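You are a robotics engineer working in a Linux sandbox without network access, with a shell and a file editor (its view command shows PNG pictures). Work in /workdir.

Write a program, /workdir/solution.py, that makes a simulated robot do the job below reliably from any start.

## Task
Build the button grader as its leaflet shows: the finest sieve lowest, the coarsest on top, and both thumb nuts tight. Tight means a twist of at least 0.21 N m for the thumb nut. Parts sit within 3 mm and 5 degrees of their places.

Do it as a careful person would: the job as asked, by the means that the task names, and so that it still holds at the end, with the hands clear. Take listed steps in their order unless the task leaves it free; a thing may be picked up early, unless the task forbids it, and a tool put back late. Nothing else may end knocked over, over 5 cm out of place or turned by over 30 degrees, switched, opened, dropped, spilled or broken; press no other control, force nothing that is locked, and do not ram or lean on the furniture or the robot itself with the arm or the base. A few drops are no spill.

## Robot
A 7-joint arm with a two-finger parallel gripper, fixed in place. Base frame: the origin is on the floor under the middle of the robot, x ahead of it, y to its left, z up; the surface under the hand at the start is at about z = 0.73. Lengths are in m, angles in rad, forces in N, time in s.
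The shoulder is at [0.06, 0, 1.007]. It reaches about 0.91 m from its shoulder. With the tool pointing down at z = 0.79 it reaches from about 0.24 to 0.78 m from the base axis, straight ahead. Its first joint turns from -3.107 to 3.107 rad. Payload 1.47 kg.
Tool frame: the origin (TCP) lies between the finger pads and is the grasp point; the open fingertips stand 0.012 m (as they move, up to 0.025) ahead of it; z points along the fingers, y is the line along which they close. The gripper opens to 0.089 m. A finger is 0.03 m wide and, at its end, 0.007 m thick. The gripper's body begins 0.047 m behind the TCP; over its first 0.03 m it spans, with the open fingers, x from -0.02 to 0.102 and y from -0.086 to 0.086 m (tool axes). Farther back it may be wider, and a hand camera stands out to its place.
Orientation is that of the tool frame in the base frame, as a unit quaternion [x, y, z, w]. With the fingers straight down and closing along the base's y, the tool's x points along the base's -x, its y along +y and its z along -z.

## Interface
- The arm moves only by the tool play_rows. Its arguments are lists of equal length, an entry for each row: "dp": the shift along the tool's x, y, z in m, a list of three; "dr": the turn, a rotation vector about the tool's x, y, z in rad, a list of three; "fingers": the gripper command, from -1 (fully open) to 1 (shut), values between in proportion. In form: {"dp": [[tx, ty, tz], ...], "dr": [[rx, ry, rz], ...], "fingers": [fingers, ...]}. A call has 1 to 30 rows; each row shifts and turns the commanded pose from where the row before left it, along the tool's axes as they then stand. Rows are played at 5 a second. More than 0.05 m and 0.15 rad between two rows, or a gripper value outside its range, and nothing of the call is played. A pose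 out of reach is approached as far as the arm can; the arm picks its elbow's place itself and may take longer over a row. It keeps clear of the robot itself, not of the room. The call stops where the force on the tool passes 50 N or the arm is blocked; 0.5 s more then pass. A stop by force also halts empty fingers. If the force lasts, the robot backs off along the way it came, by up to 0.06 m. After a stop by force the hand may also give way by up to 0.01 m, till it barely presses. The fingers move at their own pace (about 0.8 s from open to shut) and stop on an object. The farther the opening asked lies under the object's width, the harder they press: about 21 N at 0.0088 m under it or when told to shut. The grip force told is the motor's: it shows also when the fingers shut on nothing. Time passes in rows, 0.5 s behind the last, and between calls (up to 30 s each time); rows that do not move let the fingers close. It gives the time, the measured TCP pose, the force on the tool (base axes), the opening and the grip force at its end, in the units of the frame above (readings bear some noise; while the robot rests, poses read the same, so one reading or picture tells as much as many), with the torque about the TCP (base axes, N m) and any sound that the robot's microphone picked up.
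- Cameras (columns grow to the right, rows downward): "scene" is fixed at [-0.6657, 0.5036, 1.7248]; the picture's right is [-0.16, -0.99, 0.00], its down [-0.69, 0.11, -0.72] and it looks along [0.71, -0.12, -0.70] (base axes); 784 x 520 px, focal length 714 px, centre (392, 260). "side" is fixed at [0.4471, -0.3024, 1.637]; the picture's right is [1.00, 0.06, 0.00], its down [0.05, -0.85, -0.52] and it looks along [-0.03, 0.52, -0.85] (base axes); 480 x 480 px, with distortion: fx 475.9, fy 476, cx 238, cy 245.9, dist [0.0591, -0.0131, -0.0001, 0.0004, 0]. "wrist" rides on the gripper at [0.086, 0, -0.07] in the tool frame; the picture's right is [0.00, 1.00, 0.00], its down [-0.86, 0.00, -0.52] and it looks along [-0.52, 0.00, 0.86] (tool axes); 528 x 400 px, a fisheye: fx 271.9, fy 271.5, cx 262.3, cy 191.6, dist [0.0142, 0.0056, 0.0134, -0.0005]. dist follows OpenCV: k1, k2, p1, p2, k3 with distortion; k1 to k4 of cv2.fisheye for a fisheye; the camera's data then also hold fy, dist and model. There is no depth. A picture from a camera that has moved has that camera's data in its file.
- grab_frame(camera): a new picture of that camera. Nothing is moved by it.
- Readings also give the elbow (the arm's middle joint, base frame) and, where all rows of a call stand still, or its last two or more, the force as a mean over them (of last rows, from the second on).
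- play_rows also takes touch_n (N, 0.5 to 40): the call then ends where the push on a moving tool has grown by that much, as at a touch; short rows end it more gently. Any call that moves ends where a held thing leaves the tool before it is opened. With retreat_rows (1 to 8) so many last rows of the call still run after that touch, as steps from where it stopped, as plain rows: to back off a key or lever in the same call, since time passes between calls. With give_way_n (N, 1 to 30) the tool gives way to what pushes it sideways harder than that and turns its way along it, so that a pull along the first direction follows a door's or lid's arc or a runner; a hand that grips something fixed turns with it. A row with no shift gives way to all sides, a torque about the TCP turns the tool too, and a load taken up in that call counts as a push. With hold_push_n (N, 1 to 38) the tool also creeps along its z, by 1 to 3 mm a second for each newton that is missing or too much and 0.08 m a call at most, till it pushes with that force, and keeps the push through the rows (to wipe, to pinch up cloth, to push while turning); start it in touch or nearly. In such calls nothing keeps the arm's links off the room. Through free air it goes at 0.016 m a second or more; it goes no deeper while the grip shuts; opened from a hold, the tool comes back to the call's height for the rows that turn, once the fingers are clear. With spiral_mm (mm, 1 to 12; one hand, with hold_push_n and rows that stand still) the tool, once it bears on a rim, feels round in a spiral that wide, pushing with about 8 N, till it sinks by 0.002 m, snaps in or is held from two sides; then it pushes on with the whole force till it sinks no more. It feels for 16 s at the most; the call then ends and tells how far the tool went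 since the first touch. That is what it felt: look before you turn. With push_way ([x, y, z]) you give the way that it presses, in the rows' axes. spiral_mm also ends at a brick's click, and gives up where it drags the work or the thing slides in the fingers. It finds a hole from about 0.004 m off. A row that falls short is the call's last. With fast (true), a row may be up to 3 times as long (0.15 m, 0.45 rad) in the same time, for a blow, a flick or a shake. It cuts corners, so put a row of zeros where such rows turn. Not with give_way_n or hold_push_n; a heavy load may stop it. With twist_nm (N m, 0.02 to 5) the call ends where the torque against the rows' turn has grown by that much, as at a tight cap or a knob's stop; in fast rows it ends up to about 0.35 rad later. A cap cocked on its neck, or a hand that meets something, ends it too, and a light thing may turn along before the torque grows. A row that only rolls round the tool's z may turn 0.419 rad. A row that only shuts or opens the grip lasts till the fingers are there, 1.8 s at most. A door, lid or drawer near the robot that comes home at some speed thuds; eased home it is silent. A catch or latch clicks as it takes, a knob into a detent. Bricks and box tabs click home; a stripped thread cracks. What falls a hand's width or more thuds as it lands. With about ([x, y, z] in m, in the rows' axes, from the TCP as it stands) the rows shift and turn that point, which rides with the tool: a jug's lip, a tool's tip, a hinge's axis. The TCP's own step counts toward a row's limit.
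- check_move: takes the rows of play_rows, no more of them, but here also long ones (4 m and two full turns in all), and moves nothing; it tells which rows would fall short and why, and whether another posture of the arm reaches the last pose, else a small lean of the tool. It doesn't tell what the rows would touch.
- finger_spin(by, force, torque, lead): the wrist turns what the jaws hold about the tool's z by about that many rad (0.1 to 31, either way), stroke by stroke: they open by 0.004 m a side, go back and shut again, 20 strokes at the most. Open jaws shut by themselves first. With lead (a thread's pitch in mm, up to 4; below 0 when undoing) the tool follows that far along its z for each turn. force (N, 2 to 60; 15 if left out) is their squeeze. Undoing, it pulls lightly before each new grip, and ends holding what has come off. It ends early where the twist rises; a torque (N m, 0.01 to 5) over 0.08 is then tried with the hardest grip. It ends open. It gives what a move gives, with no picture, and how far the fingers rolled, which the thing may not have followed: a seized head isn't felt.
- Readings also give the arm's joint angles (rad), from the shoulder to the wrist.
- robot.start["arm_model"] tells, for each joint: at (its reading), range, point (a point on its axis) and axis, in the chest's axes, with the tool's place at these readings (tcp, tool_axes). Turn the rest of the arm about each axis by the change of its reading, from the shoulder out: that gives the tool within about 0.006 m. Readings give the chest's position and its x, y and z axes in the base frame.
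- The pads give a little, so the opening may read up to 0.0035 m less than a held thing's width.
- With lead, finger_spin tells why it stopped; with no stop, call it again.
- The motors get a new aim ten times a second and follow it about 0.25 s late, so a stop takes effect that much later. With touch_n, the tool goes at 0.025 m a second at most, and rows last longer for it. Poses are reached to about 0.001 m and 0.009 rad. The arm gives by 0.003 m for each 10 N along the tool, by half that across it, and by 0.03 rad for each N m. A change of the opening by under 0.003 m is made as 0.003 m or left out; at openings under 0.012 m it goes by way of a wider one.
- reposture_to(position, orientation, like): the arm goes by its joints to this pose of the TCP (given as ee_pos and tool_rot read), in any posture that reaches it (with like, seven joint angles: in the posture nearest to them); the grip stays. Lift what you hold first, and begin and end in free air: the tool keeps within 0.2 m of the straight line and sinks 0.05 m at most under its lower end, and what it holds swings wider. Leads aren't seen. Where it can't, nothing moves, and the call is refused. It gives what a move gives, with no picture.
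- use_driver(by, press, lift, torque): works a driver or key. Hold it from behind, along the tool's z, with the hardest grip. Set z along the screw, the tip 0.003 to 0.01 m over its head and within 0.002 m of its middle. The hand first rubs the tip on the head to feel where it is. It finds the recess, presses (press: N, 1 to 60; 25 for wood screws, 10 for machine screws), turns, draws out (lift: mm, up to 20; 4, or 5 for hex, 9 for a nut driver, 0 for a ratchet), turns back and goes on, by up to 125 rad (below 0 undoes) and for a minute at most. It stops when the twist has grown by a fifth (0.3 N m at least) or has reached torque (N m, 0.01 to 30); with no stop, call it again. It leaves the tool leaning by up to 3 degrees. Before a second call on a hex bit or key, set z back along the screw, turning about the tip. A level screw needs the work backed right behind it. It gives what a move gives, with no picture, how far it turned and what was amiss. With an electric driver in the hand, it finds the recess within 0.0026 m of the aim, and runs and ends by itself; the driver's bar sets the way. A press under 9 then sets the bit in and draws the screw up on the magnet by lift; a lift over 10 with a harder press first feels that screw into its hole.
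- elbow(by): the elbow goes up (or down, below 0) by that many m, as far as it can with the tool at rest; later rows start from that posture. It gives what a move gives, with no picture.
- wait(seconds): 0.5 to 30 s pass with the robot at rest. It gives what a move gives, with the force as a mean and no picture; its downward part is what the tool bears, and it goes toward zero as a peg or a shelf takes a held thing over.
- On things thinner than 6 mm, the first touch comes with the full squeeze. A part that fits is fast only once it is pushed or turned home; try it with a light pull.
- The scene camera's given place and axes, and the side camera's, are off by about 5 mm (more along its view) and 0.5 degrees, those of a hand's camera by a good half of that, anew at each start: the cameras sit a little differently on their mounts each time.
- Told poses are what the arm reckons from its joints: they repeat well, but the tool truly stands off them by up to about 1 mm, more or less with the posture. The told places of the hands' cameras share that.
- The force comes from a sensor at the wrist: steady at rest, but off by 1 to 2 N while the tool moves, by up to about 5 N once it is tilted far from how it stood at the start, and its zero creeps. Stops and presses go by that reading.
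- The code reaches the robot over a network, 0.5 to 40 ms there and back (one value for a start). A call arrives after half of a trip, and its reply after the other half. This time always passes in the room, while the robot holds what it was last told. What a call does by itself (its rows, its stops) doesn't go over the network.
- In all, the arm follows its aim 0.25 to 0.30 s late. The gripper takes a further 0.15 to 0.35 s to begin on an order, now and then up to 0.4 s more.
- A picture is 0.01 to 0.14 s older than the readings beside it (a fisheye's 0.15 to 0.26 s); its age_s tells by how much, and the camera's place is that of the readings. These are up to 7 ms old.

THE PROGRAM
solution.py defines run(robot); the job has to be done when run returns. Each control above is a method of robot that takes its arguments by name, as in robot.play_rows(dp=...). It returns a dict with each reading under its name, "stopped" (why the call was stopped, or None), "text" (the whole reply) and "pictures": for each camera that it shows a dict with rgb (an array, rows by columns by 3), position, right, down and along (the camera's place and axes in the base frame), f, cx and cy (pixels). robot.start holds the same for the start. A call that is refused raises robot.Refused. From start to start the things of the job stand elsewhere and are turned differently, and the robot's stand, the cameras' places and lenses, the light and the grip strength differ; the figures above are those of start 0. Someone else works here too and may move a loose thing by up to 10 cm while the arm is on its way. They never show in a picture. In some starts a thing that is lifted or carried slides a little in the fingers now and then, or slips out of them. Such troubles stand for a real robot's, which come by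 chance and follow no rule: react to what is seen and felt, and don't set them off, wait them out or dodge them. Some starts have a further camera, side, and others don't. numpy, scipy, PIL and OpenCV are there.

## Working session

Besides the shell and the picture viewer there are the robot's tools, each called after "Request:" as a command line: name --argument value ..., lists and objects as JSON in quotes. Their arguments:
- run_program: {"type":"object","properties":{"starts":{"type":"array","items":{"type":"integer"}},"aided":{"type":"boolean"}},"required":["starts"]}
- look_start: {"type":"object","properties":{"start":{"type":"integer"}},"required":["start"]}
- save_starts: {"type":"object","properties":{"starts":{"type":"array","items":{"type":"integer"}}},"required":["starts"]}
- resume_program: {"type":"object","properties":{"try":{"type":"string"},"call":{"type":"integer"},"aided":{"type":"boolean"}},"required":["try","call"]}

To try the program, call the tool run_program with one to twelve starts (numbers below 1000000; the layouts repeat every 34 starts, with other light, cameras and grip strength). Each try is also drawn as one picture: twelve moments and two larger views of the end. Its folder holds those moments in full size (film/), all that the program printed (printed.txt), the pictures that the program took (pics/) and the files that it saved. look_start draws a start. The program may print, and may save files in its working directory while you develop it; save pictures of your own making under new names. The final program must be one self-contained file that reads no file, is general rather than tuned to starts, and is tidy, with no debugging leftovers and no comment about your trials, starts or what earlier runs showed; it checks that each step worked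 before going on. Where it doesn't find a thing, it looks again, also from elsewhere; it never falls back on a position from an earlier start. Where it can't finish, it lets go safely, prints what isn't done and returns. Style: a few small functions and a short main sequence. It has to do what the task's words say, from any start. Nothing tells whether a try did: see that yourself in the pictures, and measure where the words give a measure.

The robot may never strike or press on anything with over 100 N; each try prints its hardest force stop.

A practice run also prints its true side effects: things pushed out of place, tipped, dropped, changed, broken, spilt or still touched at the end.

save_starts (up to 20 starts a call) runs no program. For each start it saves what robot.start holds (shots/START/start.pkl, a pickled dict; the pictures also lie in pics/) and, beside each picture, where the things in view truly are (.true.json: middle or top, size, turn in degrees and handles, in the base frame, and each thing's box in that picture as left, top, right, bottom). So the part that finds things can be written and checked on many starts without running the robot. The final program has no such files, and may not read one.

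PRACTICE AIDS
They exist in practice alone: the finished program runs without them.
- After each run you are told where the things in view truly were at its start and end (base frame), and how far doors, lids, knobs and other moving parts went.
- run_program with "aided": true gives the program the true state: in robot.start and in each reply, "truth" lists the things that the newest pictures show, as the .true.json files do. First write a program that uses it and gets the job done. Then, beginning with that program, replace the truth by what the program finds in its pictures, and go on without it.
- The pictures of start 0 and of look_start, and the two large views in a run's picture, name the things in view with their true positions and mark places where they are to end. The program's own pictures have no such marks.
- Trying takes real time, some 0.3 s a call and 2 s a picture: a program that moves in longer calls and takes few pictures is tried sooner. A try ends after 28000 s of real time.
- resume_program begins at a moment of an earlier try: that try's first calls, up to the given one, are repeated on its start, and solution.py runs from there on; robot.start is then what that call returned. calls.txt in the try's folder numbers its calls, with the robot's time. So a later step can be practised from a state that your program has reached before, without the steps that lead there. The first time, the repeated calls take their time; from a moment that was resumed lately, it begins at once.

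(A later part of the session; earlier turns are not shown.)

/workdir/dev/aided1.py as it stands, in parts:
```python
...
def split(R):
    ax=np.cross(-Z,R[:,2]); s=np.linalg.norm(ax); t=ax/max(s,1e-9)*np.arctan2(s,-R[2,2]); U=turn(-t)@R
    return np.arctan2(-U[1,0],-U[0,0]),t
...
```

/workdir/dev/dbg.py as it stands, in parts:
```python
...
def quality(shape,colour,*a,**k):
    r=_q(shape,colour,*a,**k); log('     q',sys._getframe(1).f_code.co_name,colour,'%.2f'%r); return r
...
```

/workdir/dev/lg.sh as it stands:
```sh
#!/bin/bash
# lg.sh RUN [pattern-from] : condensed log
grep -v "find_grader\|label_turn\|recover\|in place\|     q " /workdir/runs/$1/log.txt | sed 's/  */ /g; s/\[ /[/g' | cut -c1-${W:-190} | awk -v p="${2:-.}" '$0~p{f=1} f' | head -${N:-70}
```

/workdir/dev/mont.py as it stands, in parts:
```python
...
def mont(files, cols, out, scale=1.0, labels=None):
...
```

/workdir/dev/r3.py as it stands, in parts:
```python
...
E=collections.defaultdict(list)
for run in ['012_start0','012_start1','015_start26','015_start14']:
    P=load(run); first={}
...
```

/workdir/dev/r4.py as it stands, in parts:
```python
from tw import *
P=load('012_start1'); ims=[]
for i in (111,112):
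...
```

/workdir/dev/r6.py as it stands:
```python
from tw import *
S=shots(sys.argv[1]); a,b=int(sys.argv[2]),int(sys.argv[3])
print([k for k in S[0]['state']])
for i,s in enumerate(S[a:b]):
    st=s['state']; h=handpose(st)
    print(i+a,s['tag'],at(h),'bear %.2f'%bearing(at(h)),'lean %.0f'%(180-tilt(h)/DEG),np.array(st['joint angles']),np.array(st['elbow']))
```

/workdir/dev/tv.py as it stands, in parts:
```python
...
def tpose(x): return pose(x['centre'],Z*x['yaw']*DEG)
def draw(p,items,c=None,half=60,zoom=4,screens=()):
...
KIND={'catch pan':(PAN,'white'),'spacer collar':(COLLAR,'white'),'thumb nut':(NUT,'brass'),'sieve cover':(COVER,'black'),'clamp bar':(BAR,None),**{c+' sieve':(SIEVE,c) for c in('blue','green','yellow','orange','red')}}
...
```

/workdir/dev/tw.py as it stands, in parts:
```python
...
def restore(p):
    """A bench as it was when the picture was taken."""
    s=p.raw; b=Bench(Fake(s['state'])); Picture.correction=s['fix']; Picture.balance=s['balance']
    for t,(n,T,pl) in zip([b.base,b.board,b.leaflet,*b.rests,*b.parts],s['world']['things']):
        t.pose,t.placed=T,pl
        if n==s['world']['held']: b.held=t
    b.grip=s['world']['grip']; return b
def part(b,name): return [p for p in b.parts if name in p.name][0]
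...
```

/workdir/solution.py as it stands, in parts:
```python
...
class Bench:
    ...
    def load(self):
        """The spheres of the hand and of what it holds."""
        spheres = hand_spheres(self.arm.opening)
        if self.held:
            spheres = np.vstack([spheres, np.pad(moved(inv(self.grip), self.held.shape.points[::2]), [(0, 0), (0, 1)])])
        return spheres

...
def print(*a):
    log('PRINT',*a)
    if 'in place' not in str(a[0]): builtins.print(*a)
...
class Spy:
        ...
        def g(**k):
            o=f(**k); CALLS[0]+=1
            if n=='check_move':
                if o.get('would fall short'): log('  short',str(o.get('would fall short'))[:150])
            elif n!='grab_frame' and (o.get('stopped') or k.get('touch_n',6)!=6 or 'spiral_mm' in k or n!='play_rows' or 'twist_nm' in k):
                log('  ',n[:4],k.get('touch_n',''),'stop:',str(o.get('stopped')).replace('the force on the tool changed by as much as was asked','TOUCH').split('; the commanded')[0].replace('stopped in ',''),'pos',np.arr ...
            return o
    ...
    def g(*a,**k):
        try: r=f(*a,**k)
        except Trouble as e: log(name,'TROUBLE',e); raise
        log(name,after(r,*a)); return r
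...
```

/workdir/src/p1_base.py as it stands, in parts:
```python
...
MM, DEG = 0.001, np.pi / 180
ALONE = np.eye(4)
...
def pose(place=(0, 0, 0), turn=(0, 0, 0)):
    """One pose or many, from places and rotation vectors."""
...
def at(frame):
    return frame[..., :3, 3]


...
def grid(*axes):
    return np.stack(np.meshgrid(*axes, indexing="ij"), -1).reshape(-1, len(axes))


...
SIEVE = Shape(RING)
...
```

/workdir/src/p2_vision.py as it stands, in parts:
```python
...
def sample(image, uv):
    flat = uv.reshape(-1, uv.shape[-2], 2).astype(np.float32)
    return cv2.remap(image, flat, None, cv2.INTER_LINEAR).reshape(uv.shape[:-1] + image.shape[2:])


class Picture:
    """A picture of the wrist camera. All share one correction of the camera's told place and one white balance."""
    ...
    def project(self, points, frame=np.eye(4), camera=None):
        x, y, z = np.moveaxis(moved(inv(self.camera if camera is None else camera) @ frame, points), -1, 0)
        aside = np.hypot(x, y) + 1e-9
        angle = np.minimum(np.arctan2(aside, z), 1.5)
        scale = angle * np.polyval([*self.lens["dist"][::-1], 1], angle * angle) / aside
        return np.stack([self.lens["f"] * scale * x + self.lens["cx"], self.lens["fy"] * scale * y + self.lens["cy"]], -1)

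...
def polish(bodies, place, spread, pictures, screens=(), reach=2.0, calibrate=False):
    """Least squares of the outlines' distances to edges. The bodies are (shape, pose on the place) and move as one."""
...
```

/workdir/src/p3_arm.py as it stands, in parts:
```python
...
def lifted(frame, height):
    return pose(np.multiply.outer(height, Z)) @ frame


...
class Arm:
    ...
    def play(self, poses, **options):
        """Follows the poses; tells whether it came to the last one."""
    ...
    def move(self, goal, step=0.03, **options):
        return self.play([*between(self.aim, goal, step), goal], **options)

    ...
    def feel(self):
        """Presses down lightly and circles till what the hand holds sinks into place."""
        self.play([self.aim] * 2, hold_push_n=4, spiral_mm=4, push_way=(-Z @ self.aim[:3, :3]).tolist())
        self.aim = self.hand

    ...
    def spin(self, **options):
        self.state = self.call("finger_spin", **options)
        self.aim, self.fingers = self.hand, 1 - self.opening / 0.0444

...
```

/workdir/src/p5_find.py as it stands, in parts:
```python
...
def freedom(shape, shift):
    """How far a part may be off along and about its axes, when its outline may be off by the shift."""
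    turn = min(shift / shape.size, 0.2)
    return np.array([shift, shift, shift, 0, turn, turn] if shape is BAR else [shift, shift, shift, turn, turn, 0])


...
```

Request:
run_program --starts '[19,60,11,20]' --aided true

```text
start 19: the program ran to its end; ended at 1232 s after 583 calls; force stops 0; side effects: none; picture: runs/022_start19/film.png
truly, at the start (base frame, m): catch pan middle [0.5, -0.383, 0.751], turned 101.0 degrees; blue sieve middle [0.338, 0.256, 0.753], turned -114.0 degrees; green sieve middle [0.553, -0.155, 0.753], turned -2.0 degrees; yellow sieve middle [0.525, 0.37, 0.753], turned -90.0 degrees; orange sieve middle [0.337, -0.138, 0.753], turned 87.0 degrees; red sieve middle [0.525, 0.235, 0.753], turned -90.0 degrees; sieve cover middle [0.388, 0.419, 0.753], turned 142.0 degrees; clamp bar middle [0.345, 0.05, 0.758], turned -90.0 degrees; spacer collar middle [0.406, -0.393, 0.741], turned 3.0 degrees; spacer collar middle [0.414, -0.35, 0.747], turned -178.0 degrees; thumb nut middle [0.321, -0.262, 0.749], turned -179.0 degrees; thumb nut middle [0.316, -0.33, 0.749], turned -29.0 degrees
truly, at the end (base frame, m): catch pan middle [0.5, 0.05, 0.769], turned -150.0 degrees; blue sieve middle [0.501, 0.05, 0.79], turned -89.0 degrees; green sieve middle [0.501, 0.05, 0.811], turned 105.0 degrees; yellow sieve middle [0.501, 0.05, 0.832], turned -91.0 degrees; orange sieve middle [0.5, 0.05, 0.853], turned -91.0 degrees; red sieve middle [0.5, 0.05, 0.874], turned -91.0 degrees; sieve cover middle [0.5, 0.05, 0.895], turned 96.0 degrees; clamp bar middle [0.5, 0.05, 0.917], turned -90.0 degrees; spacer collar middle [0.5, -0.024, 0.932], turned 89.0 degrees; spacer collar middle [0.499, 0.123, 0.932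], turned -116.0 degrees; thumb nut middle [0.5, 0.124, 0.95], turned -145.0 degrees; thumb nut middle [0.5, -0.024, 0.95], turned -6.0 degrees; grader base middle [0.5, 0.05, 0.846], turned -90.0 degrees; grader board middle [0.45, 0.05, 0.74], turned -90.0 degrees; button grader leaflet middle [0.739, -0.046, 0.863], turned -88.0 degrees
clamp bar: it doesn't go onto its seat
placed 12 calls 583 pics 128 cpu 110 t 1231.9

start 60: the program ran to its end; ended at 8 s after 46 calls; force stops 0; side effects: none; picture: runs/022_start60/film.png
truly, at the start (base frame, m): catch pan middle [0.791, 0.059, 0.753], turned 16.0 degrees; blue sieve middle [0.276, 0.301, 0.753], turned -44.0 degrees; green sieve middle [0.643, 0.17, 0.753], turned -45.0 degrees; yellow sieve middle [0.286, 0.527, 0.753], turned -45.0 degrees; orange sieve middle [0.498, 0.035, 0.753], turned -79.0 degrees; red sieve middle [0.382, 0.431, 0.753], turned -45.0 degrees; sieve cover middle [0.154, 0.453, 0.753], turned -143.0 degrees; clamp bar middle [0.385, 0.173, 0.758], turned -45.0 degrees; spacer collar middle [0.759, -0.073, 0.738], turned -16.0 degrees; spacer collar middle [0.672, -0.17, 0.738], turned -161.0 degrees; thumb nut middle [0.639, -0.037, 0.749], turned -89.0 degrees; thumb nut middle [0.735, -0.13, 0.74], turned 60.0 degrees; grader board middle [0.46, 0.247, 0.74], turned -45.0 degrees
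truly, at the end (base frame, m): catch pan middle [0.791, 0.059, 0.753], turned 16.0 degrees; blue sieve middle [0.276, 0.301, 0.753], turned -44.0 degrees; green sieve middle [0.643, 0.17, 0.753], turned -45.0 degrees; yellow sieve middle [0.286, 0.527, 0.753], turned -45.0 degrees; orange sieve middle [0.498, 0.035, 0.753], turned -79.0 degrees; red sieve middle [0.382, 0.431, 0.753], turned -45.0 degrees; sieve cover middle [0.154, 0.453, 0.753], turned -143.0 degrees; clamp bar middle [0.385, 0.173, 0.758], turned -45.0 degrees; spacer collar middle [0.759, -0.073, 0.738], turned -16.0 degrees; spacer collar middle [0.672, -0.17, 0.738], turned -161.0 degrees; thumb nut middle [0.639, -0.037, 0.749], turned -89.0 degrees; thumb nut middle [0.735, -0.13, 0.74], turned 60.0 degrees
Stopped, as no free way. Not done: catch pan, blue sieve, green sieve, yellow sieve, orange sieve, red sieve, cover, clamp bar, right collar, left collar, right thumb nut, left thumb nut
placed 0 calls 46 pics 1 cpu 3 t 7.6

start 11: the program ran to its end; ended at 1232 s after 626 calls; force stops 0; side effects: none; picture: runs/022_start11/film.png
truly, at the start (base frame, m): catch pan middle [0.69, -0.056, 0.752], turned -43.0 degrees; blue sieve middle [0.302, 0.408, 0.753], turned 141.0 degrees; green sieve middle [0.679, 0.276, 0.753], turned -45.0 degrees; yellow sieve middle [0.322, 0.633, 0.753], turned -45.0 degrees; orange sieve middle [0.517, 0.128, 0.753], turned 5.0 degrees; red sieve middle [0.417, 0.537, 0.753], turned -45.0 degrees; sieve cover middle [0.183, 0.548, 0.753], turned 62.0 degrees; clamp bar middle [0.421, 0.279, 0.758], turned -45.0 degrees; spacer collar middle [0.759, 0.045, 0.747], turned 16.0 degrees; spacer collar middle [0.826, 0.264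, 0.742], turned -162.0 degrees; thumb nut middle [0.649, 0.156, 0.749], turned 52.0 degrees; thumb nut middle [0.706, 0.063, 0.749], turned 118.0 degrees
truly, at the end (base frame, m): catch pan middle [0.531, 0.389, 0.769], turned 49.0 degrees; blue sieve middle [0.531, 0.389, 0.79], turned -46.0 degrees; green sieve middle [0.531, 0.388, 0.811], turned -46.0 degrees; yellow sieve middle [0.53, 0.389, 0.832], turned -45.0 degrees; orange sieve middle [0.53, 0.389, 0.853], turned -45.0 degrees; red sieve middle [0.53, 0.389, 0.874], turned -45.0 degrees; sieve cover middle [0.529, 0.389, 0.895], turned 32.0 degrees; clamp bar middle [0.53, 0.389, 0.917], turned -45.0 degrees; spacer collar middle [0.582, 0.336, 0.932], turned 50.0 degrees; spacer collar middle [0.477, 0.441, 0.932], turned -147.0 degrees; thumb nut middle [0.478, 0.441, 0.95], turned 59.0 degrees; thumb nut middle [0.583, 0.337, 0.95], turned 128.0 degrees; grader base middle [0.53, 0.389, 0.846], turned -45.0 degrees; grader board middle [0.495, 0.354, 0.74], turned -45.0 degrees; button grader leaflet middle [0.666, 0.626, 0.863], turned -56.0 degrees
clamp bar: it doesn't go onto its seat
placed 12 calls 626 pics 137 cpu 109 t 1232.0

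start 20: the program ran to its end; ended at 1145 s after 509 calls; force stops 0; side effects: none; picture: runs/022_start20/film.png
truly, at the start (base frame, m): catch pan middle [0.565, -0.401, 0.753], turned 75.0 degrees; blue sieve middle [0.43, 0.135, 0.753], turned -90.0 degrees; green sieve middle [0.575, -0.235, 0.753], turned -90.0 degrees; yellow sieve middle [0.487, 0.271, 0.753], turned -177.0 degrees; orange sieve middle [0.386, -0.246, 0.753], turned 158.0 degrees; red sieve middle [0.575, 0.135, 0.753], turned -90.0 degrees; sieve cover middle [0.364, 0.255, 0.753], turned -1.0 degrees; clamp bar middle [0.395, -0.05, 0.758], turned -90.0 degrees; spacer collar middle [0.682, -0.388, 0.741], turned 88.0 degrees; spacer collar middle [0.378, -0.416, 0.747], turned -6.0 degrees; thumb nut middle [0.447, -0.346, 0.749], turned 155.0 degrees; thumb nut middle [0.41, -0.498, 0.74], turned -151.0 degrees; grader base middle [0.55, -0.05, 0.846], turned -90.0 degrees; grader board middle [0.5, -0.05, 0.74], turned -90.0 degrees
truly, at the end (base frame, m): catch pan middle [0.55, -0.05, 0.769], turned 28.0 degrees; blue sieve middle [0.55, -0.049, 0.79], turned -90.0 degrees; green sieve middle [0.551, -0.049, 0.811], turned -90.0 degrees; yellow sieve middle [0.55, -0.05, 0.832], turned -90.0 degrees; orange sieve middle [0.55, -0.05, 0.853], turned -89.0 degrees; red sieve middle [0.55, -0.049, 0.874], turned -90.0 degrees; sieve cover middle [0.55, -0.05, 0.895], turned -47.0 degrees; clamp bar middle [0.55, -0.05, 0.917], turned -90.0 degrees; spacer collar middle [0.55, -0.123, 0.932], turned -150.0 degrees; spacer collar middle [0.55, 0.024, 0.932], turned 38.0 degrees; thumb nut middle [0.55, 0.024, 0.95], turned 176.0 degrees; thumb nut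 middle [0.55, -0.124, 0.95], turned -112.0 degrees; grader base middle [0.55, -0.05, 0.846], turned -90.0 degrees; grader board middle [0.5, -0.05, 0.74], turned -90.0 degrees; button grader leaflet middle [0.789, -0.13, 0.863], turned -88.0 degrees
placed 12 calls 509 pics 115 cpu 105 t 1144.9
```

```bash
cd /workdir/dev; head -8 ../runs/022_start60/log.txt | cut -c1-260; python r6.py 022_start60 0 1 | tail -1; head -5 ../runs/022_start60/calls.txt; grep -n "green" ../runs/022_start19/log.txt | grep -v " q " | cut -c1-180; N=34 W=180 ./lg.sh 022_start19 "examine clamp"
```

```text
[c3 p1 cpu3]      q find_base None 0.58
[c4 p1 cpu3]   short row 1, 2, 3, 4, 5, 6, 7, 8, 9, 10, 11, 12, 13, 14, 15, 16, 17, 18, 19, 20, 21, 22, 24, 25, 26 (row 1: joint 7 at its end (1 is at the shoulder); short
[c5 p1 cpu3]   short row 1, 2, 3, 4, 5, 6, 7, 8, 9, 10, 11, 12, 13, 14, 15, 16, 17, 18, 19, 20, 21, 22, 23, 24, 25, 26, 27, 28, 29, 30 (row 1: the arm would meet the robot
[c6 p1 cpu3]   short row 1, 2, 3, 4, 5, 6, 7, 8, 9, 10, 11, 12, 13, 14, 15, 16, 17, 18, 19, 20, 21, 22, 23, 24, 25, 26, 27, 28, 29, 30 (row 1: the arm would meet the robot
[c7 p1 cpu3]   short row 2, 3, 5, 6, 7, 8, 9, 10, 11, 12, 13, 14, 15, 16, 17, 18, 19, 20, 21, 22, 23, 24, 25, 26 (row 2: the arm would meet the robot's body; short by 0.02
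[c8 p1 cpu3]   short row 1, 2, 3, 4, 5, 6, 7, 8, 9, 10, 11, 12, 13, 14, 15, 16, 17, 18, 19, 20, 21, 22, 24, 25, 27 (row 1: joint 7 at its end (1 is at the shoulder); short
[c9 p1 cpu3]   short row 1, 2, 3, 4, 5, 6, 7, 8, 9, 10, 11, 12, 13, 14, 15, 16, 17, 18, 19, 20, 21, 22, 23, 24, 25, 26, 27, 28, 29, 30 (row 1: the arm would meet the robot
[c10 p1 cpu3]   short row 1, 2, 3, 4, 5, 6, 7, 8, 9, 10, 11, 12, 13, 14, 15, 16, 17, 18, 19, 20, 21, 22, 24, 25, 26 (row 1: joint 7 at its end (1 is at the shoulder); short
0 find_base [ 0.43 -0.04  1.1 ] bear -0.10 lean 9 [ 2.37 -1.73 -0.35  1.97 -1.37  2.7  -3.06] [ 0.28 -0.2   1.01]
1 1.0 s play_rows
2 3.5 s play_rows
3 3.5 s grab_frame
4 6.0 s check_move
5 6.0 s check_move
24:      green sieve at [ 553.5 -156.3  753.2] tilt 0.3 yaw 0.2 | err [ 0.5 -1.3  0.2] ttilt 0 tyaw -2.0
90:[c114 p28 cpu39] examine green sieve at [ 553.4 -155.9  753. ] tilt 0.0 yaw -1.9 | err [ 0.4 -0.9  0. ] ttilt 0 tyaw -2.0
93:[c122 p29 cpu39] close_on green sieve at [ 552.  -155.6  753.4] tilt 0.2 yaw -2.2 | err [-1.  -0.6  0.4] ttilt 0 tyaw -2.0 part-in-hand [-0.4 47.3 22.4] lean 0.0 w 5.2 hand lean
95:[c124 p30 cpu40] measure_grip green sieve at [ 552.2 -155.6  792.9] tilt 0.4 yaw -1.7 | err [ 0.2 -0.6  0.9] ttilt 0 tyaw -2.0 part-in-hand [ 0.4 47.3 22.3] lean 0.4 w 5.2
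97:[c127 p31 cpu40] measure_grip green sieve at [375.5  49.8 831.9] tilt 0.4 yaw 104.3 | err [ 0.5 -0.2  0.9] ttilt 1 tyaw 105.0 part-in-hand [ 0.  47.8 22.4] lean 0.6 w 5.2
101:[c130 p32 cpu41] measure_grip green sieve at [501.3  50.  832.3] tilt 0.7 yaw 104.6 | err [ 0.3 -0.   1.3] ttilt 1 tyaw 105.0 part-in-hand [ 0.2 47.2 21.9] lean 0.1 w 5.2
109:[c136 p33 cpu43] confirm green sieve True off [   0.2    1.4    0.6    0.4    0.4 -165. ] at [501.7  49.2 811.6] tilt 0.4 yaw 104.6 | err [ 0.7 -0.8  0.6] ttilt 0 tyaw 105.0
110:[c136 p33 cpu43] PRINT green sieve: in place
[c293 p72 cpu67] examine clamp bar at [345.5 49.9 758.5] tilt 0.0 yaw -90.0 | err [0.5 -0.1 0.5] ttilt 0 tyaw -90.0
[c300 p73 cpu67] play 5 stop: None pos [345. 50.5 779.3] F [0.5 -0.1 0.4] Mz -0.010 w 46.0 t 491.2 
[c301 p73 cpu67] close_on clamp bar at [345.1 50. 758.9] tilt 0.2 yaw -90.2 | err [0.1 -0. 0.9] ttilt 0 tyaw -90.0 part-in-hand [-0.5 0. 20.5] lean 0.0 w 26.0 hand lean 0
[c303 p74 cpu67] measure_grip clamp bar at [345.3 49.1 799.2] tilt 0.4 yaw -90.1 | err [0.3 -0.9 1.2] ttilt 0 tyaw -90.0 part-in-hand [-1.1 0.1 20.1] lean 0.6 w 26.0
[c306 p75 cpu68] measure_grip clamp bar at [470.5 50.5 973.5] tilt 0.0 yaw -90.1 | err [0.5 -0.5 1.5] ttilt 1 tyaw -90.0 part-in-hand [-0.6 0. 20.1] lean 0.6 w 26.0
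[c308 p75 cpu68] play 3 stop: row 12: TOUCH pos [500.6 50. 955.8] F [0.3 0. -1.3] Mz -0.010 w 26.0 t 505.6 
[c309 p76 cpu69] measure_grip clamp bar at [500.8 49.5 935.6] tilt 0.2 yaw -90.1 | err [-0.2 -0.5 1.6] ttilt 1 tyaw -90.0 part-in-hand [-0.3 0.1 20.2] lean 0.5 w 26.0
[c310 p76 cpu69] play 6 stop: row 3: TOUCH pos [500.8 50.3 955. ] F [-0.1 -0.4 -1.2] Mz 0.020 w 26.0 t 506.9 
[c311 p76 cpu69] play 10 stop: row 5: TOUCH pos [501. 50.6 949.6] F [-0.4 0.3 0.9] Mz -0.020 w 26.0 t 508.5 
[c317 p76 cpu69] play 3 stop: row 5: TOUCH pos [500.7 49.8 978.1] F [0.1 0.9 -1.3] Mz -0.010 w 26.0 t 516.2 
[c318 p77 cpu69] measure_grip clamp bar at [501. 49.3 955.2] tilt 0.6 yaw -90.0 | err [-0. -0.7 -1.8] ttilt 4 tyaw -90.0 part-in-hand [-0.5 0. 22.9] lean 0.5 w 26.0
[c319 p77 cpu69] play 6 stop: row 8: TOUCH pos [500.8 49.4 960.9] F [-0.2 0.6 -1.3] Mz -0.030 w 26.0 t 518.6 
[c320 p77 cpu69] play 10 stop: row 5: TOUCH pos [500.7 49.1 956.3] F [-1. 0.2 1. ] Mz 0.000 w 26.0 t 520.1 
[c324 p77 cpu69] play 3 stop: row 4: TOUCH pos [500.9 51.5 981.1] F [0.3 0.2 -1.3] Mz -0.010 w 26.0 t 525.7 
[c325 p78 cpu69] measure_grip clamp bar at [501.2 50.9 961.3] tilt 0.2 yaw -89.6 | err [0.2 -0.1 1.3] ttilt 0 tyaw -89.0 part-in-hand [-0.7 0.2 19.8] lean 0.4 w 26.0
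[c331 p78 cpu69] play 3 stop: row 4: TOUCH pos [501. 49.7 979.6] F [0.1 0.1 -1.4] Mz -0.020 w 26.0 t 532.1 
[c332 p79 cpu69] measure_grip clamp bar at [501.2 48.6 960. ] tilt 0.6 yaw -89.6 | err [0.2 -0.4 1. ] ttilt 1 tyaw -89.0 part-in-hand [-0.9 0.2 19.6] lean 0.3 w 26.0
[c335 p79 cpu69] play 3 stop: row 3: TOUCH pos [499.6 51.2 980.8] F [0. -0.4 -1.2] Mz -0.010 w 26.0 t 535.4 
[c336 p80 cpu69] measure_grip clamp bar at [500.1 50.9 961.3] tilt 0.4 yaw -89.6 | err [0.1 -0.1 1.3] ttilt 0 tyaw -89.0 part-in-hand [-0.4 0.4 19.5] lean 0.2 w 26.0
[c339 p80 cpu69] play 3 stop: row 11: TOUCH pos [500.8 50.9 956.1] F [0.2 -0.2 -1.5] Mz 0.010 w 26.0 t 540.4 
[c340 p81 cpu69] measure_grip clamp bar at [501.1 50.7 936.2] tilt 0.5 yaw -90.1 | err [0.1 -0.3 1.2] ttilt 0 tyaw -90.0 part-in-hand [-0.2 0.3 19.9] lean 0.3 w 26.0
[c341 p81 cpu69] play 6 stop: row 3: TOUCH pos [500.7 51. 955.1] F [0.1 0. -1.5] Mz -0.020 w 26.0 t 541.7 
[c342 p81 cpu69] play 10 stop: row 6: TOUCH pos [501. 50.3 948.8] F [-1. -0.2 0.9] Mz -0.010 w 26.0 t 543.4 
[c348 p81 cpu69] play 3 stop: row 4: TOUCH pos [499.3 49.8 979.3] F [1. 2.8 -2.1] Mz -0.090 w 26.0 t 551.1 
[c349 p82 cpu69] measure_grip clamp bar at [499.2 49.1 957.6] tilt 1.1 yaw -90.1 | err [0.2 -0.9 -1.4] ttilt 4 tyaw -90.0 part-in-hand [-0.9 0.1 21.7] lean 1.7 w 26.0
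[c355 p82 cpu69] play 3 stop: row 3: TOUCH pos [501.1 47.7 984.8] F [0.1 0.1 -1.3] Mz 0.000 w 26.0 t 557.7 
[c356 p83 cpu70] measure_grip clamp bar at [501.2 47.6 964.4] tilt 1.4 yaw -89.8 | err [0.2 -0.4 0.4] ttilt 3 tyaw -90.0 part-in-hand [-0.6 0.2 20.4] lean 2.8 w 26.0
[c359 p83 cpu70] play 3 stop: row 3: TOUCH pos [500.6 50.4 981.4] F [-0.4 -2.3 -1.4] Mz 0.030 w 26.0 t 561.1 
[c360 p84 cpu70] measure_grip clamp bar at [500.3 50.5 962.1] tilt 1.0 yaw -89.8 | err [0.3 -0.5 1.1] ttilt 2 tyaw -90.0 part-in-hand [-0.9 -0. 19.3] lean 3.9 w 26.0
[c366 p84 cpu70] play 3 stop: row 3: TOUCH pos [503.7 48.5 981.2] F [-0.1 -0.1 -0.2] Mz 0.030 w 26.0 t 567.4 
[c367 p85 cpu70] measure_grip clamp bar at [503.7 48.7 962.1] tilt 0.1 yaw -89.8 | err [0.7 -0.3 1.1] ttilt 1 tyaw -90.0 part-in-hand [-1. 0.1 19.1] lean 3.9 w 26.0
[c370 p85 cpu70] play 3 stop: row 3: TOUCH pos [498. 50.6 981.2] F [-0.2 0.1 -0.6] Mz 0.010 w 26.0 t 571.0 
[c371 p86 cpu70] measure_grip clamp bar at [498.1 51.3 961.7] tilt 0.2 yaw -89.8 | err [0.1 -0.7 0.7] ttilt 1 tyaw -90.0 part-in-hand [-0.7 0.3 19.5] lean 3.8 w 26.0
[c377 p86 cpu70] play 3 stop: row 3: TOUCH pos [501.7 50.4 980.7] F [-0.3 0. -1.6] Mz 0.010 w 26.0 t 577.3 
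```

```bash
cd /workdir/dev; python - <<'E'
import pickle,glob,numpy as np
np.set_printoptions(precision=2,suppress=True,linewidth=200)
for f in sorted(glob.glob('/workdir/shots/*/start.pkl'),key=lambda f:int(f.split('/')[-2]))[:34:3]:
    s=pickle.load(open(f,'rb')); print(f.split('/')[-2],np.array(s['ee_pos']),np.array(s['tool_rot']),np.array(s['joint angles']))
E
cat > r8.py <<'E'
from tw import *
P=load('022_start19'); pics=P[22:28]; b=restore(P[28]); p=part(b,'green'); ims=[]
for q in pics:
    ims.append(draw(q,[],c=at(p.pose),half=100,zoom=1.5 and 2))
    out=[]
    for k in range(4):
        side=p.pose@spin(k*np.pi/2); way=at(inv(side)@q.camera)+.05*Y
        angle, z = grid(np.linspace(-14, 14, 9) * DEG, np.linspace(0, 7, 4) * MM).T
        uv=q.project(np.stack([0.05 * np.sin(angle), -0.05 * np.cos(angle), z], 1),side)[None]; rgb=sample(q.rgb,uv)[0]*Picture.balance+1
        out.append('f %.2f s %.2f'%(-way[1]/norm(way),np.median(1-rgb.min(1)/rgb.max(1))))
    print(q.tag,out)
mont(ims,3,'a.png')
E
python r8.py
cat > x3.py <<'E'
def run(robot):
    np.set_printoptions(precision=1,suppress=True)
    arm=Arm(robot); arm.fingers=1.0; h0=arm.hand
    def show(t):
        s=arm.state; g=robot.grab_frame(camera='wrist')
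        print(t,at(arm.hand)/MM,'rot',Rotation.from_matrix((inv(h0)@arm.hand)[:3,:3]).as_rotvec()/DEG,s['time_s'],s['ft_force'],s['moment'],str(s['stopped'])[:50],[(x['centre'],x.get('tilt'),x['yaw']) for x in g['truth'] if x['name'] in('grader base','clamp bar')])
    def back():
        arm.aim=arm.hand; arm.move(lifted(h0,0.014),0.005); show('  back')
    show('start')
    down=(-Z @ arm.aim[:3, :3]).tolist()
    arm.move(lifted(h0,-0.022),0.003,touch_n=20); show('plain20'); back()
    arm.move(lifted(h0,-0.022),0.003,touch_n=10,give_way_n=1.5); show('give'); back()
    arm.play([arm.aim]*20,hold_push_n=6,push_way=down); show('hold'); back()
    arm.feel(); show('feel'); back()
    arm.move(lifted(h0,-0.022),0.001,touch_n=6); show('slow'); back()
E
cat ../src/p1_base.py ../src/p2_vision.py ../src/p3_arm.py x3.py > ../solution.py
```

```text
0 [0.39 0.25 1.07] [ 0.  1. -0.  0.] [ 0.72 -0.22 -0.06  1.98 -0.01  1.39 -2.47]
3 [0.21 0.39 1.02] [0. 1. 0. 0.] [ 1.2  -0.2   0.01  2.1   0.    1.24 -1.93]
6 [0.38 0.09 1.06] [0. 1. 0. 0.] [ 1.19 -0.68 -0.66  2.22 -0.4   1.5  -2.47]
9 [0.29 0.37 1.  ] [0. 1. 0. 0.] [ 1.   -0.12  0.02  2.08  0.    1.18 -2.13]
12 [0.43 0.12 1.05] [-0.  1.  0.  0.] [ 1.41 -0.53 -0.85  2.1  -0.4   1.43 -2.45]
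15 [0.03 0.5  1.03] [-0.  1.  0.  0.] [ 1.63  0.06  0.01  1.78 -0.    1.29 -1.51]
18 [0.17 0.36 1.02] [-0.  1.  0.  0.] [ 1.28 -0.33 -0.01  2.23 -0.    1.24 -1.87]
21 [0.04 0.37 1.04] [ 0.  1.  0. -0.] [ 1.59 -0.38  0.03  2.2   0.01  1.32 -1.53]
24 [ 0.46 -0.05  1.06] [ 0.  1.  0. -0.] [-1.64 -0.8   1.04  1.99  0.67  1.62  2.41]
27 [0.26 0.39 1.04] [0. 1. 0. 0.] [ 1.08 -0.14  0.02  2.    0.    1.29 -2.05]
30 [0.41 0.13 1.03] [0. 1. 0. 0.] [ 1.15 -0.46 -0.67  2.21 -0.29  1.31 -2.53]
33 [0.38 0.27 1.1 ] [-0.  1.  0.  0.] [ 0.76 -0.21 -0.05  1.89 -0.01  1.46 -2.43]
look ['f -0.56 s 0.63', 'f -0.54 s 0.63', 'f 0.23 s 0.45', 'f 0.20 s 0.41']
look ['f 0.31 s 0.28', 'f -0.49 s 0.62', 'f -0.64 s 0.67', 'f 0.11 s 0.30']
look ['f -0.13 s 0.43', 'f 0.44 s 0.48', 'f -0.29 s 0.65', 'f -0.72 s 0.60']
look ['f 0.36 s 0.24', 'f 0.06 s 0.19', 'f -0.67 s 0.65', 'f -0.46 s 0.58']
look ['f -0.68 s 0.62', 'f 0.03 s 0.34', 'f 0.38 s 0.52', 'f -0.43 s 0.63']
look ['f -0.19 s 0.55', 'f -0.72 s 0.61', 'f -0.23 s 0.57', 'f 0.43 s 0.57']
```

Request:
resume_program --try "022_start19" --call 308 --aided true

```text
start 19: the program ran to its end; ended at 548 s after 21 calls; force stops 0; side effects: grader bar is still touched; picture: runs/023_start19/film.png
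truly, at the start (base frame, m): catch pan middle [0.5, -0.383, 0.751], turned 101.0 degrees; blue sieve middle [0.338, 0.256, 0.753], turned -114.0 degrees; green sieve middle [0.553, -0.155, 0.753], turned -2.0 degrees; yellow sieve middle [0.525, 0.37, 0.753], turned -90.0 degrees; orange sieve middle [0.337, -0.138, 0.753], turned 87.0 degrees; red sieve middle [0.525, 0.235, 0.753], turned -90.0 degrees; sieve cover middle [0.388, 0.419, 0.753], turned 142.0 degrees; clamp bar middle [0.345, 0.05, 0.758], turned -90.0 degrees; spacer collar middle [0.406, -0.393, 0.741], turned 3.0 degrees; spacer collar middle [0.414, -0.35, 0.747], turned -178.0 degrees; thumb nut middle [0.321, -0.262, 0.749], turned -179.0 degrees; thumb nut middle [0.316, -0.33, 0.749], turned -29.0 degrees
truly, at the end (base frame, m): catch pan middle [0.5, 0.05, 0.769], turned -150.0 degrees; blue sieve middle [0.501, 0.05, 0.79], turned -89.0 degrees; green sieve middle [0.501, 0.05, 0.811], turned 105.0 degrees; yellow sieve middle [0.501, 0.051, 0.832], turned -91.0 degrees; orange sieve middle [0.5, 0.051, 0.853], turned -91.0 degrees; red sieve middle [0.5, 0.05, 0.874], turned -91.0 degrees; sieve cover middle [0.5, 0.05, 0.895], turned 96.0 degrees; clamp bar middle [0.501, 0.049, 0.95], turned -90.0 degrees; spacer collar middle [0.406, -0.393, 0.741], turned 3.0 degrees; spacer collar middle [0.414, -0.35, 0.747], turned -178.0 degrees; thumb nut middle [0.321, -0.262, 0.749], turned -179.0 degrees; thumb nut middle [0.316, -0.33, 0.749], turned -29.0 degrees; grader base middle [0.5, 0.05, 0.846], turned -90.0 degrees; grader board middle [0.45, 0.05, 0.74], turned -90.0 degrees; button grader leaflet middle [0.739, -0.046, 0.863], turned -88.0 degrees
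start [500.7  50.3 955.7] rot [0. 0. 0.] 505.6 [0.3, 0.0, -1.3] [0.01, 0.05, -0.01] stopped in row 12: the force on the tool changed b [([0.501, 0.05, 0.934], 1, -90.0), ([0.5, 0.05, 0.846], 0, -90.0)]
plain20 [500.9  50.5 948.9] rot [ 0.1 -0.2 -0.2] 507.7 [-0.5, -0.1, 0.2] [0.11, 0.1, -0.01] stopped in row 8: the force on the tool changed by [([0.501, 0.05, 0.928], 6, -90.0), ([0.5, 0.05, 0.846], 0, -90.0)]
  back [500.7  50.1 969.8] rot [-0.1  0.4 -0.2] 509.7 [-0.4, 2.4, -2.4] [0.02, 0.05, 0.02] None [([0.501, 0.05, 0.949], 5, -90.0), ([0.5, 0.05, 0.846], 0, -90.0)]
give [501.   49.  955.7] rot [-0.   1.5 -0.2] 511.8 [0.1, 0.6, 0.5] [0.02, 0.04, -0.02] stopped in row 8: the force on the tool changed by [([0.501, 0.049, 0.935], 0, -90.0), ([0.5, 0.05, 0.846], 0, -90.0)]
  back [500.5  50.4 969.7] rot [-0.1  0.4 -0.2] 513.3 [0.3, -0.1, -1.4] [0.02, 0.07, -0.02] None [([0.5, 0.05, 0.949], 1, -90.0), ([0.5, 0.05, 0.846], 0, -90.0)]
hold [500.6  50.2 937.8] rot [-0.   1.1 -0.2] 517.9 [-1.8, -0.5, 3.4] [0.42, 0.08, 0.0] None [([0.501, 0.05, 0.917], 0, -90.0), ([0.5, 0.05, 0.846], 0, -90.0)]
  back [500.4  50.4 967.7] rot [ 0.2 -0.9 -0.2] 520.2 [0.2, 0.0, -1.5] [0.0, 0.05, -0.01] None [([0.5, 0.05, 0.947], 2, -90.0), ([0.5, 0.05, 0.846], 0, -90.0)]
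feel [500.5  51.7 936.8] rot [0.2 0.2 0.4] 540.6 [-5.3, 1.8, 3.0] [-0.02, 0.11, 0.28] None [([0.5, 0.05, 0.917], 0, -90.0), ([0.5, 0.05, 0.846], 0, -90.0)]
  back [500.7  50.6 967.5] rot [0.1 0.1 0.2] 542.9 [-2.9, 3.4, -1.9] [-0.01, 0.19, 0.05] None [([0.501, 0.049, 0.948], 0, -90.0), ([0.5, 0.05, 0.846], 0, -90.0)]
slow [500.5  50.5 956.6] rot [0.1 0.4 0.2] 546.4 [0.1, 0.4, -1.5] [0.0, 0.06, 0.0] stopped in row 14: the force on the tool changed b [([0.501, 0.049, 0.937], 0, -90.0), ([0.5, 0.05, 0.846], 0, -90.0)]
  back [500.5  50.6 970.3] rot [-0.2 -0.   0.2] 547.8 [-0.7, 2.2, -2.2] [0.11, 0.08, -0.03] None [([0.501, 0.049, 0.95], 0, -90.0), ([0.5, 0.05, 0.846], 0, -90.0)]
```

View /workdir/dev/a.png

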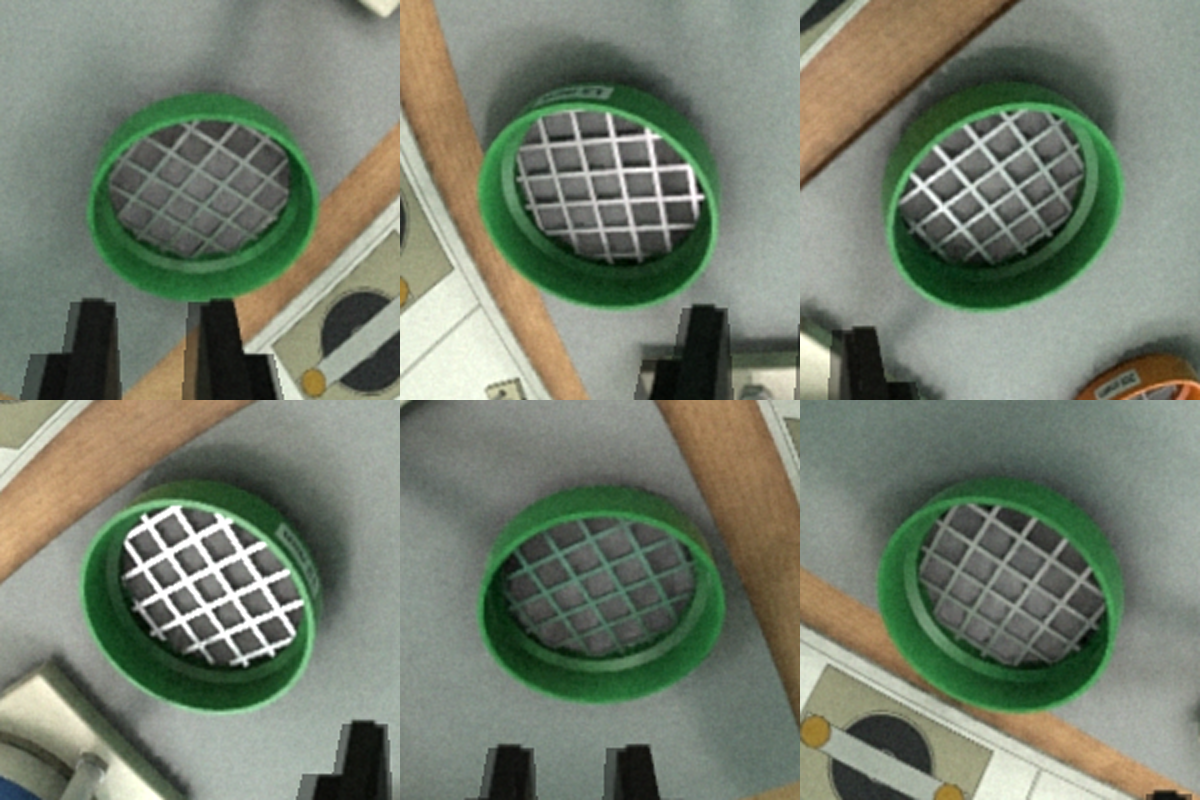

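```bash
cd /workdir/dev; cat > r1.py <<'E'
from tw import *
rows=[]
for run in ['012_start0','012_start1','015_start14','015_start26','016_start2','016_start24','016_start26','022_start19','022_start11','022_start20']:
    P=load(run)
    for p in P:
        if p.tag!='look' and p.tag not in KIND: continue
        Picture.correction=p.raw['fix']; Picture.balance=p.raw['balance']
        for x in p.truth:
            if not x['name'].endswith(' sieve') or (x.get('tilt') or 0)>3: continue
            T=tpose(x); c=x['name'].split()[0]
            if norm(at(T)-at(p.camera))>0.3 or T[2,3]>0.765: continue
            T=polish([(SIEVE,ALONE)],T,freedom(SIEVE,2*MM),[p])
            if quality(SIEVE,c,T,[p])<0.3: continue
            angle, z = grid(np.linspace(-14, 14, 9) * DEG, np.linspace(0, 7, 4) * MM).T
            for k in range(4):
                side=T@spin(k*np.pi/2); way=at(inv(side)@p.camera)+.05*Y; facing=-way[1]/norm(way)
                if facing<0.15: continue
                def patch(a,s=1): return np.stack([0.05*np.sin(s*angle+a),-0.05*np.cos(s*angle+a),z],1)
                uv=p.project(patch(0),side)[None]
                if (sample(p.free,uv)>.5).mean()<.9: continue
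                rgb=sample(p.rgb*Picture.balance,uv)[0]+1; sat=np.median(1-rgb.min(1)/rgb.max(1))
                nb=sample(p.rgb*Picture.balance,p.project(patch(np.sign(way[0])*28*DEG,.4),side)[None])[0]+1; nsat=np.median(1-nb.min(1)/nb.max(1))
                rows.append((k==0,c,facing,sat,sat/nsat,np.median(rgb.min(1))/np.median(nb.min(1)),run))
    del P
for lab in True,False:
    R=[r for r in rows if r[0]==lab and r[2]>.2]; print(lab,len(R))
    for key,rev in (3,lab),(4,lab),(5,not lab):
        R.sort(key=lambda r:r[key],reverse=rev)
        for r in R[:5]: print('  ',r[1],'f %.2f sat %.2f rel %.2f br %.2f'%r[2:6],r[6])
        print()
E
python r1.py
```

```text
True 93
   green f 0.31 sat 0.28 rel 0.51 br 2.00 022_start19
   green f 0.36 sat 0.24 rel 0.45 br 2.46 022_start19
   yellow f 0.44 sat 0.18 rel 0.23 br 3.71 012_start0
   yellow f 0.44 sat 0.18 rel 0.23 br 3.59 012_start0
   yellow f 0.44 sat 0.18 rel 0.24 br 3.20 012_start0

   green f 0.31 sat 0.28 rel 0.51 br 2.00 022_start19
   green f 0.36 sat 0.24 rel 0.45 br 2.46 022_start19
   green f 0.44 sat 0.14 rel 0.29 br 2.07 016_start26
   yellow f 0.44 sat 0.18 rel 0.24 br 3.20 012_start0
   green f 0.44 sat 0.11 rel 0.23 br 2.46 016_start26

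   red f 0.56 sat 0.09 rel 0.12 br 1.84 015_start26
   green f 0.31 sat 0.28 rel 0.51 br 2.00 022_start19
   blue f 0.20 sat 0.10 rel 0.18 br 2.03 016_start24
   green f 0.44 sat 0.14 rel 0.29 br 2.07 016_start26
   blue f 0.36 sat 0.06 rel 0.09 br 2.10 015_start26

False 291
   blue f 0.26 sat 0.32 rel 0.79 br 1.72 016_start2
   blue f 0.20 sat 0.36 rel 2.54 br 0.74 015_start14
   blue f 0.26 sat 0.39 rel 0.72 br 1.67 022_start11
   green f 0.31 sat 0.39 rel 0.78 br 1.05 015_start26
   green f 0.23 sat 0.40 rel 0.76 br 1.35 012_start0

   orange f 0.20 sat 0.49 rel 0.69 br 2.34 016_start2
   blue f 0.28 sat 0.44 rel 0.71 br 1.33 022_start11
   blue f 0.26 sat 0.39 rel 0.72 br 1.67 022_start11
   orange f 0.24 sat 0.52 rel 0.73 br 2.06 015_start14
   blue f 0.28 sat 0.41 rel 0.73 br 1.64 015_start14

   orange f 0.20 sat 0.49 rel 0.69 br 2.34 016_start2
   orange f 0.24 sat 0.52 rel 0.73 br 2.06 015_start14
   orange f 0.21 sat 0.68 rel 0.90 br 2.03 015_start26
   orange f 0.23 sat 0.62 rel 0.77 br 2.01 012_start0
   yellow f 0.28 sat 0.60 rel 0.84 br 1.88 022_start20
```

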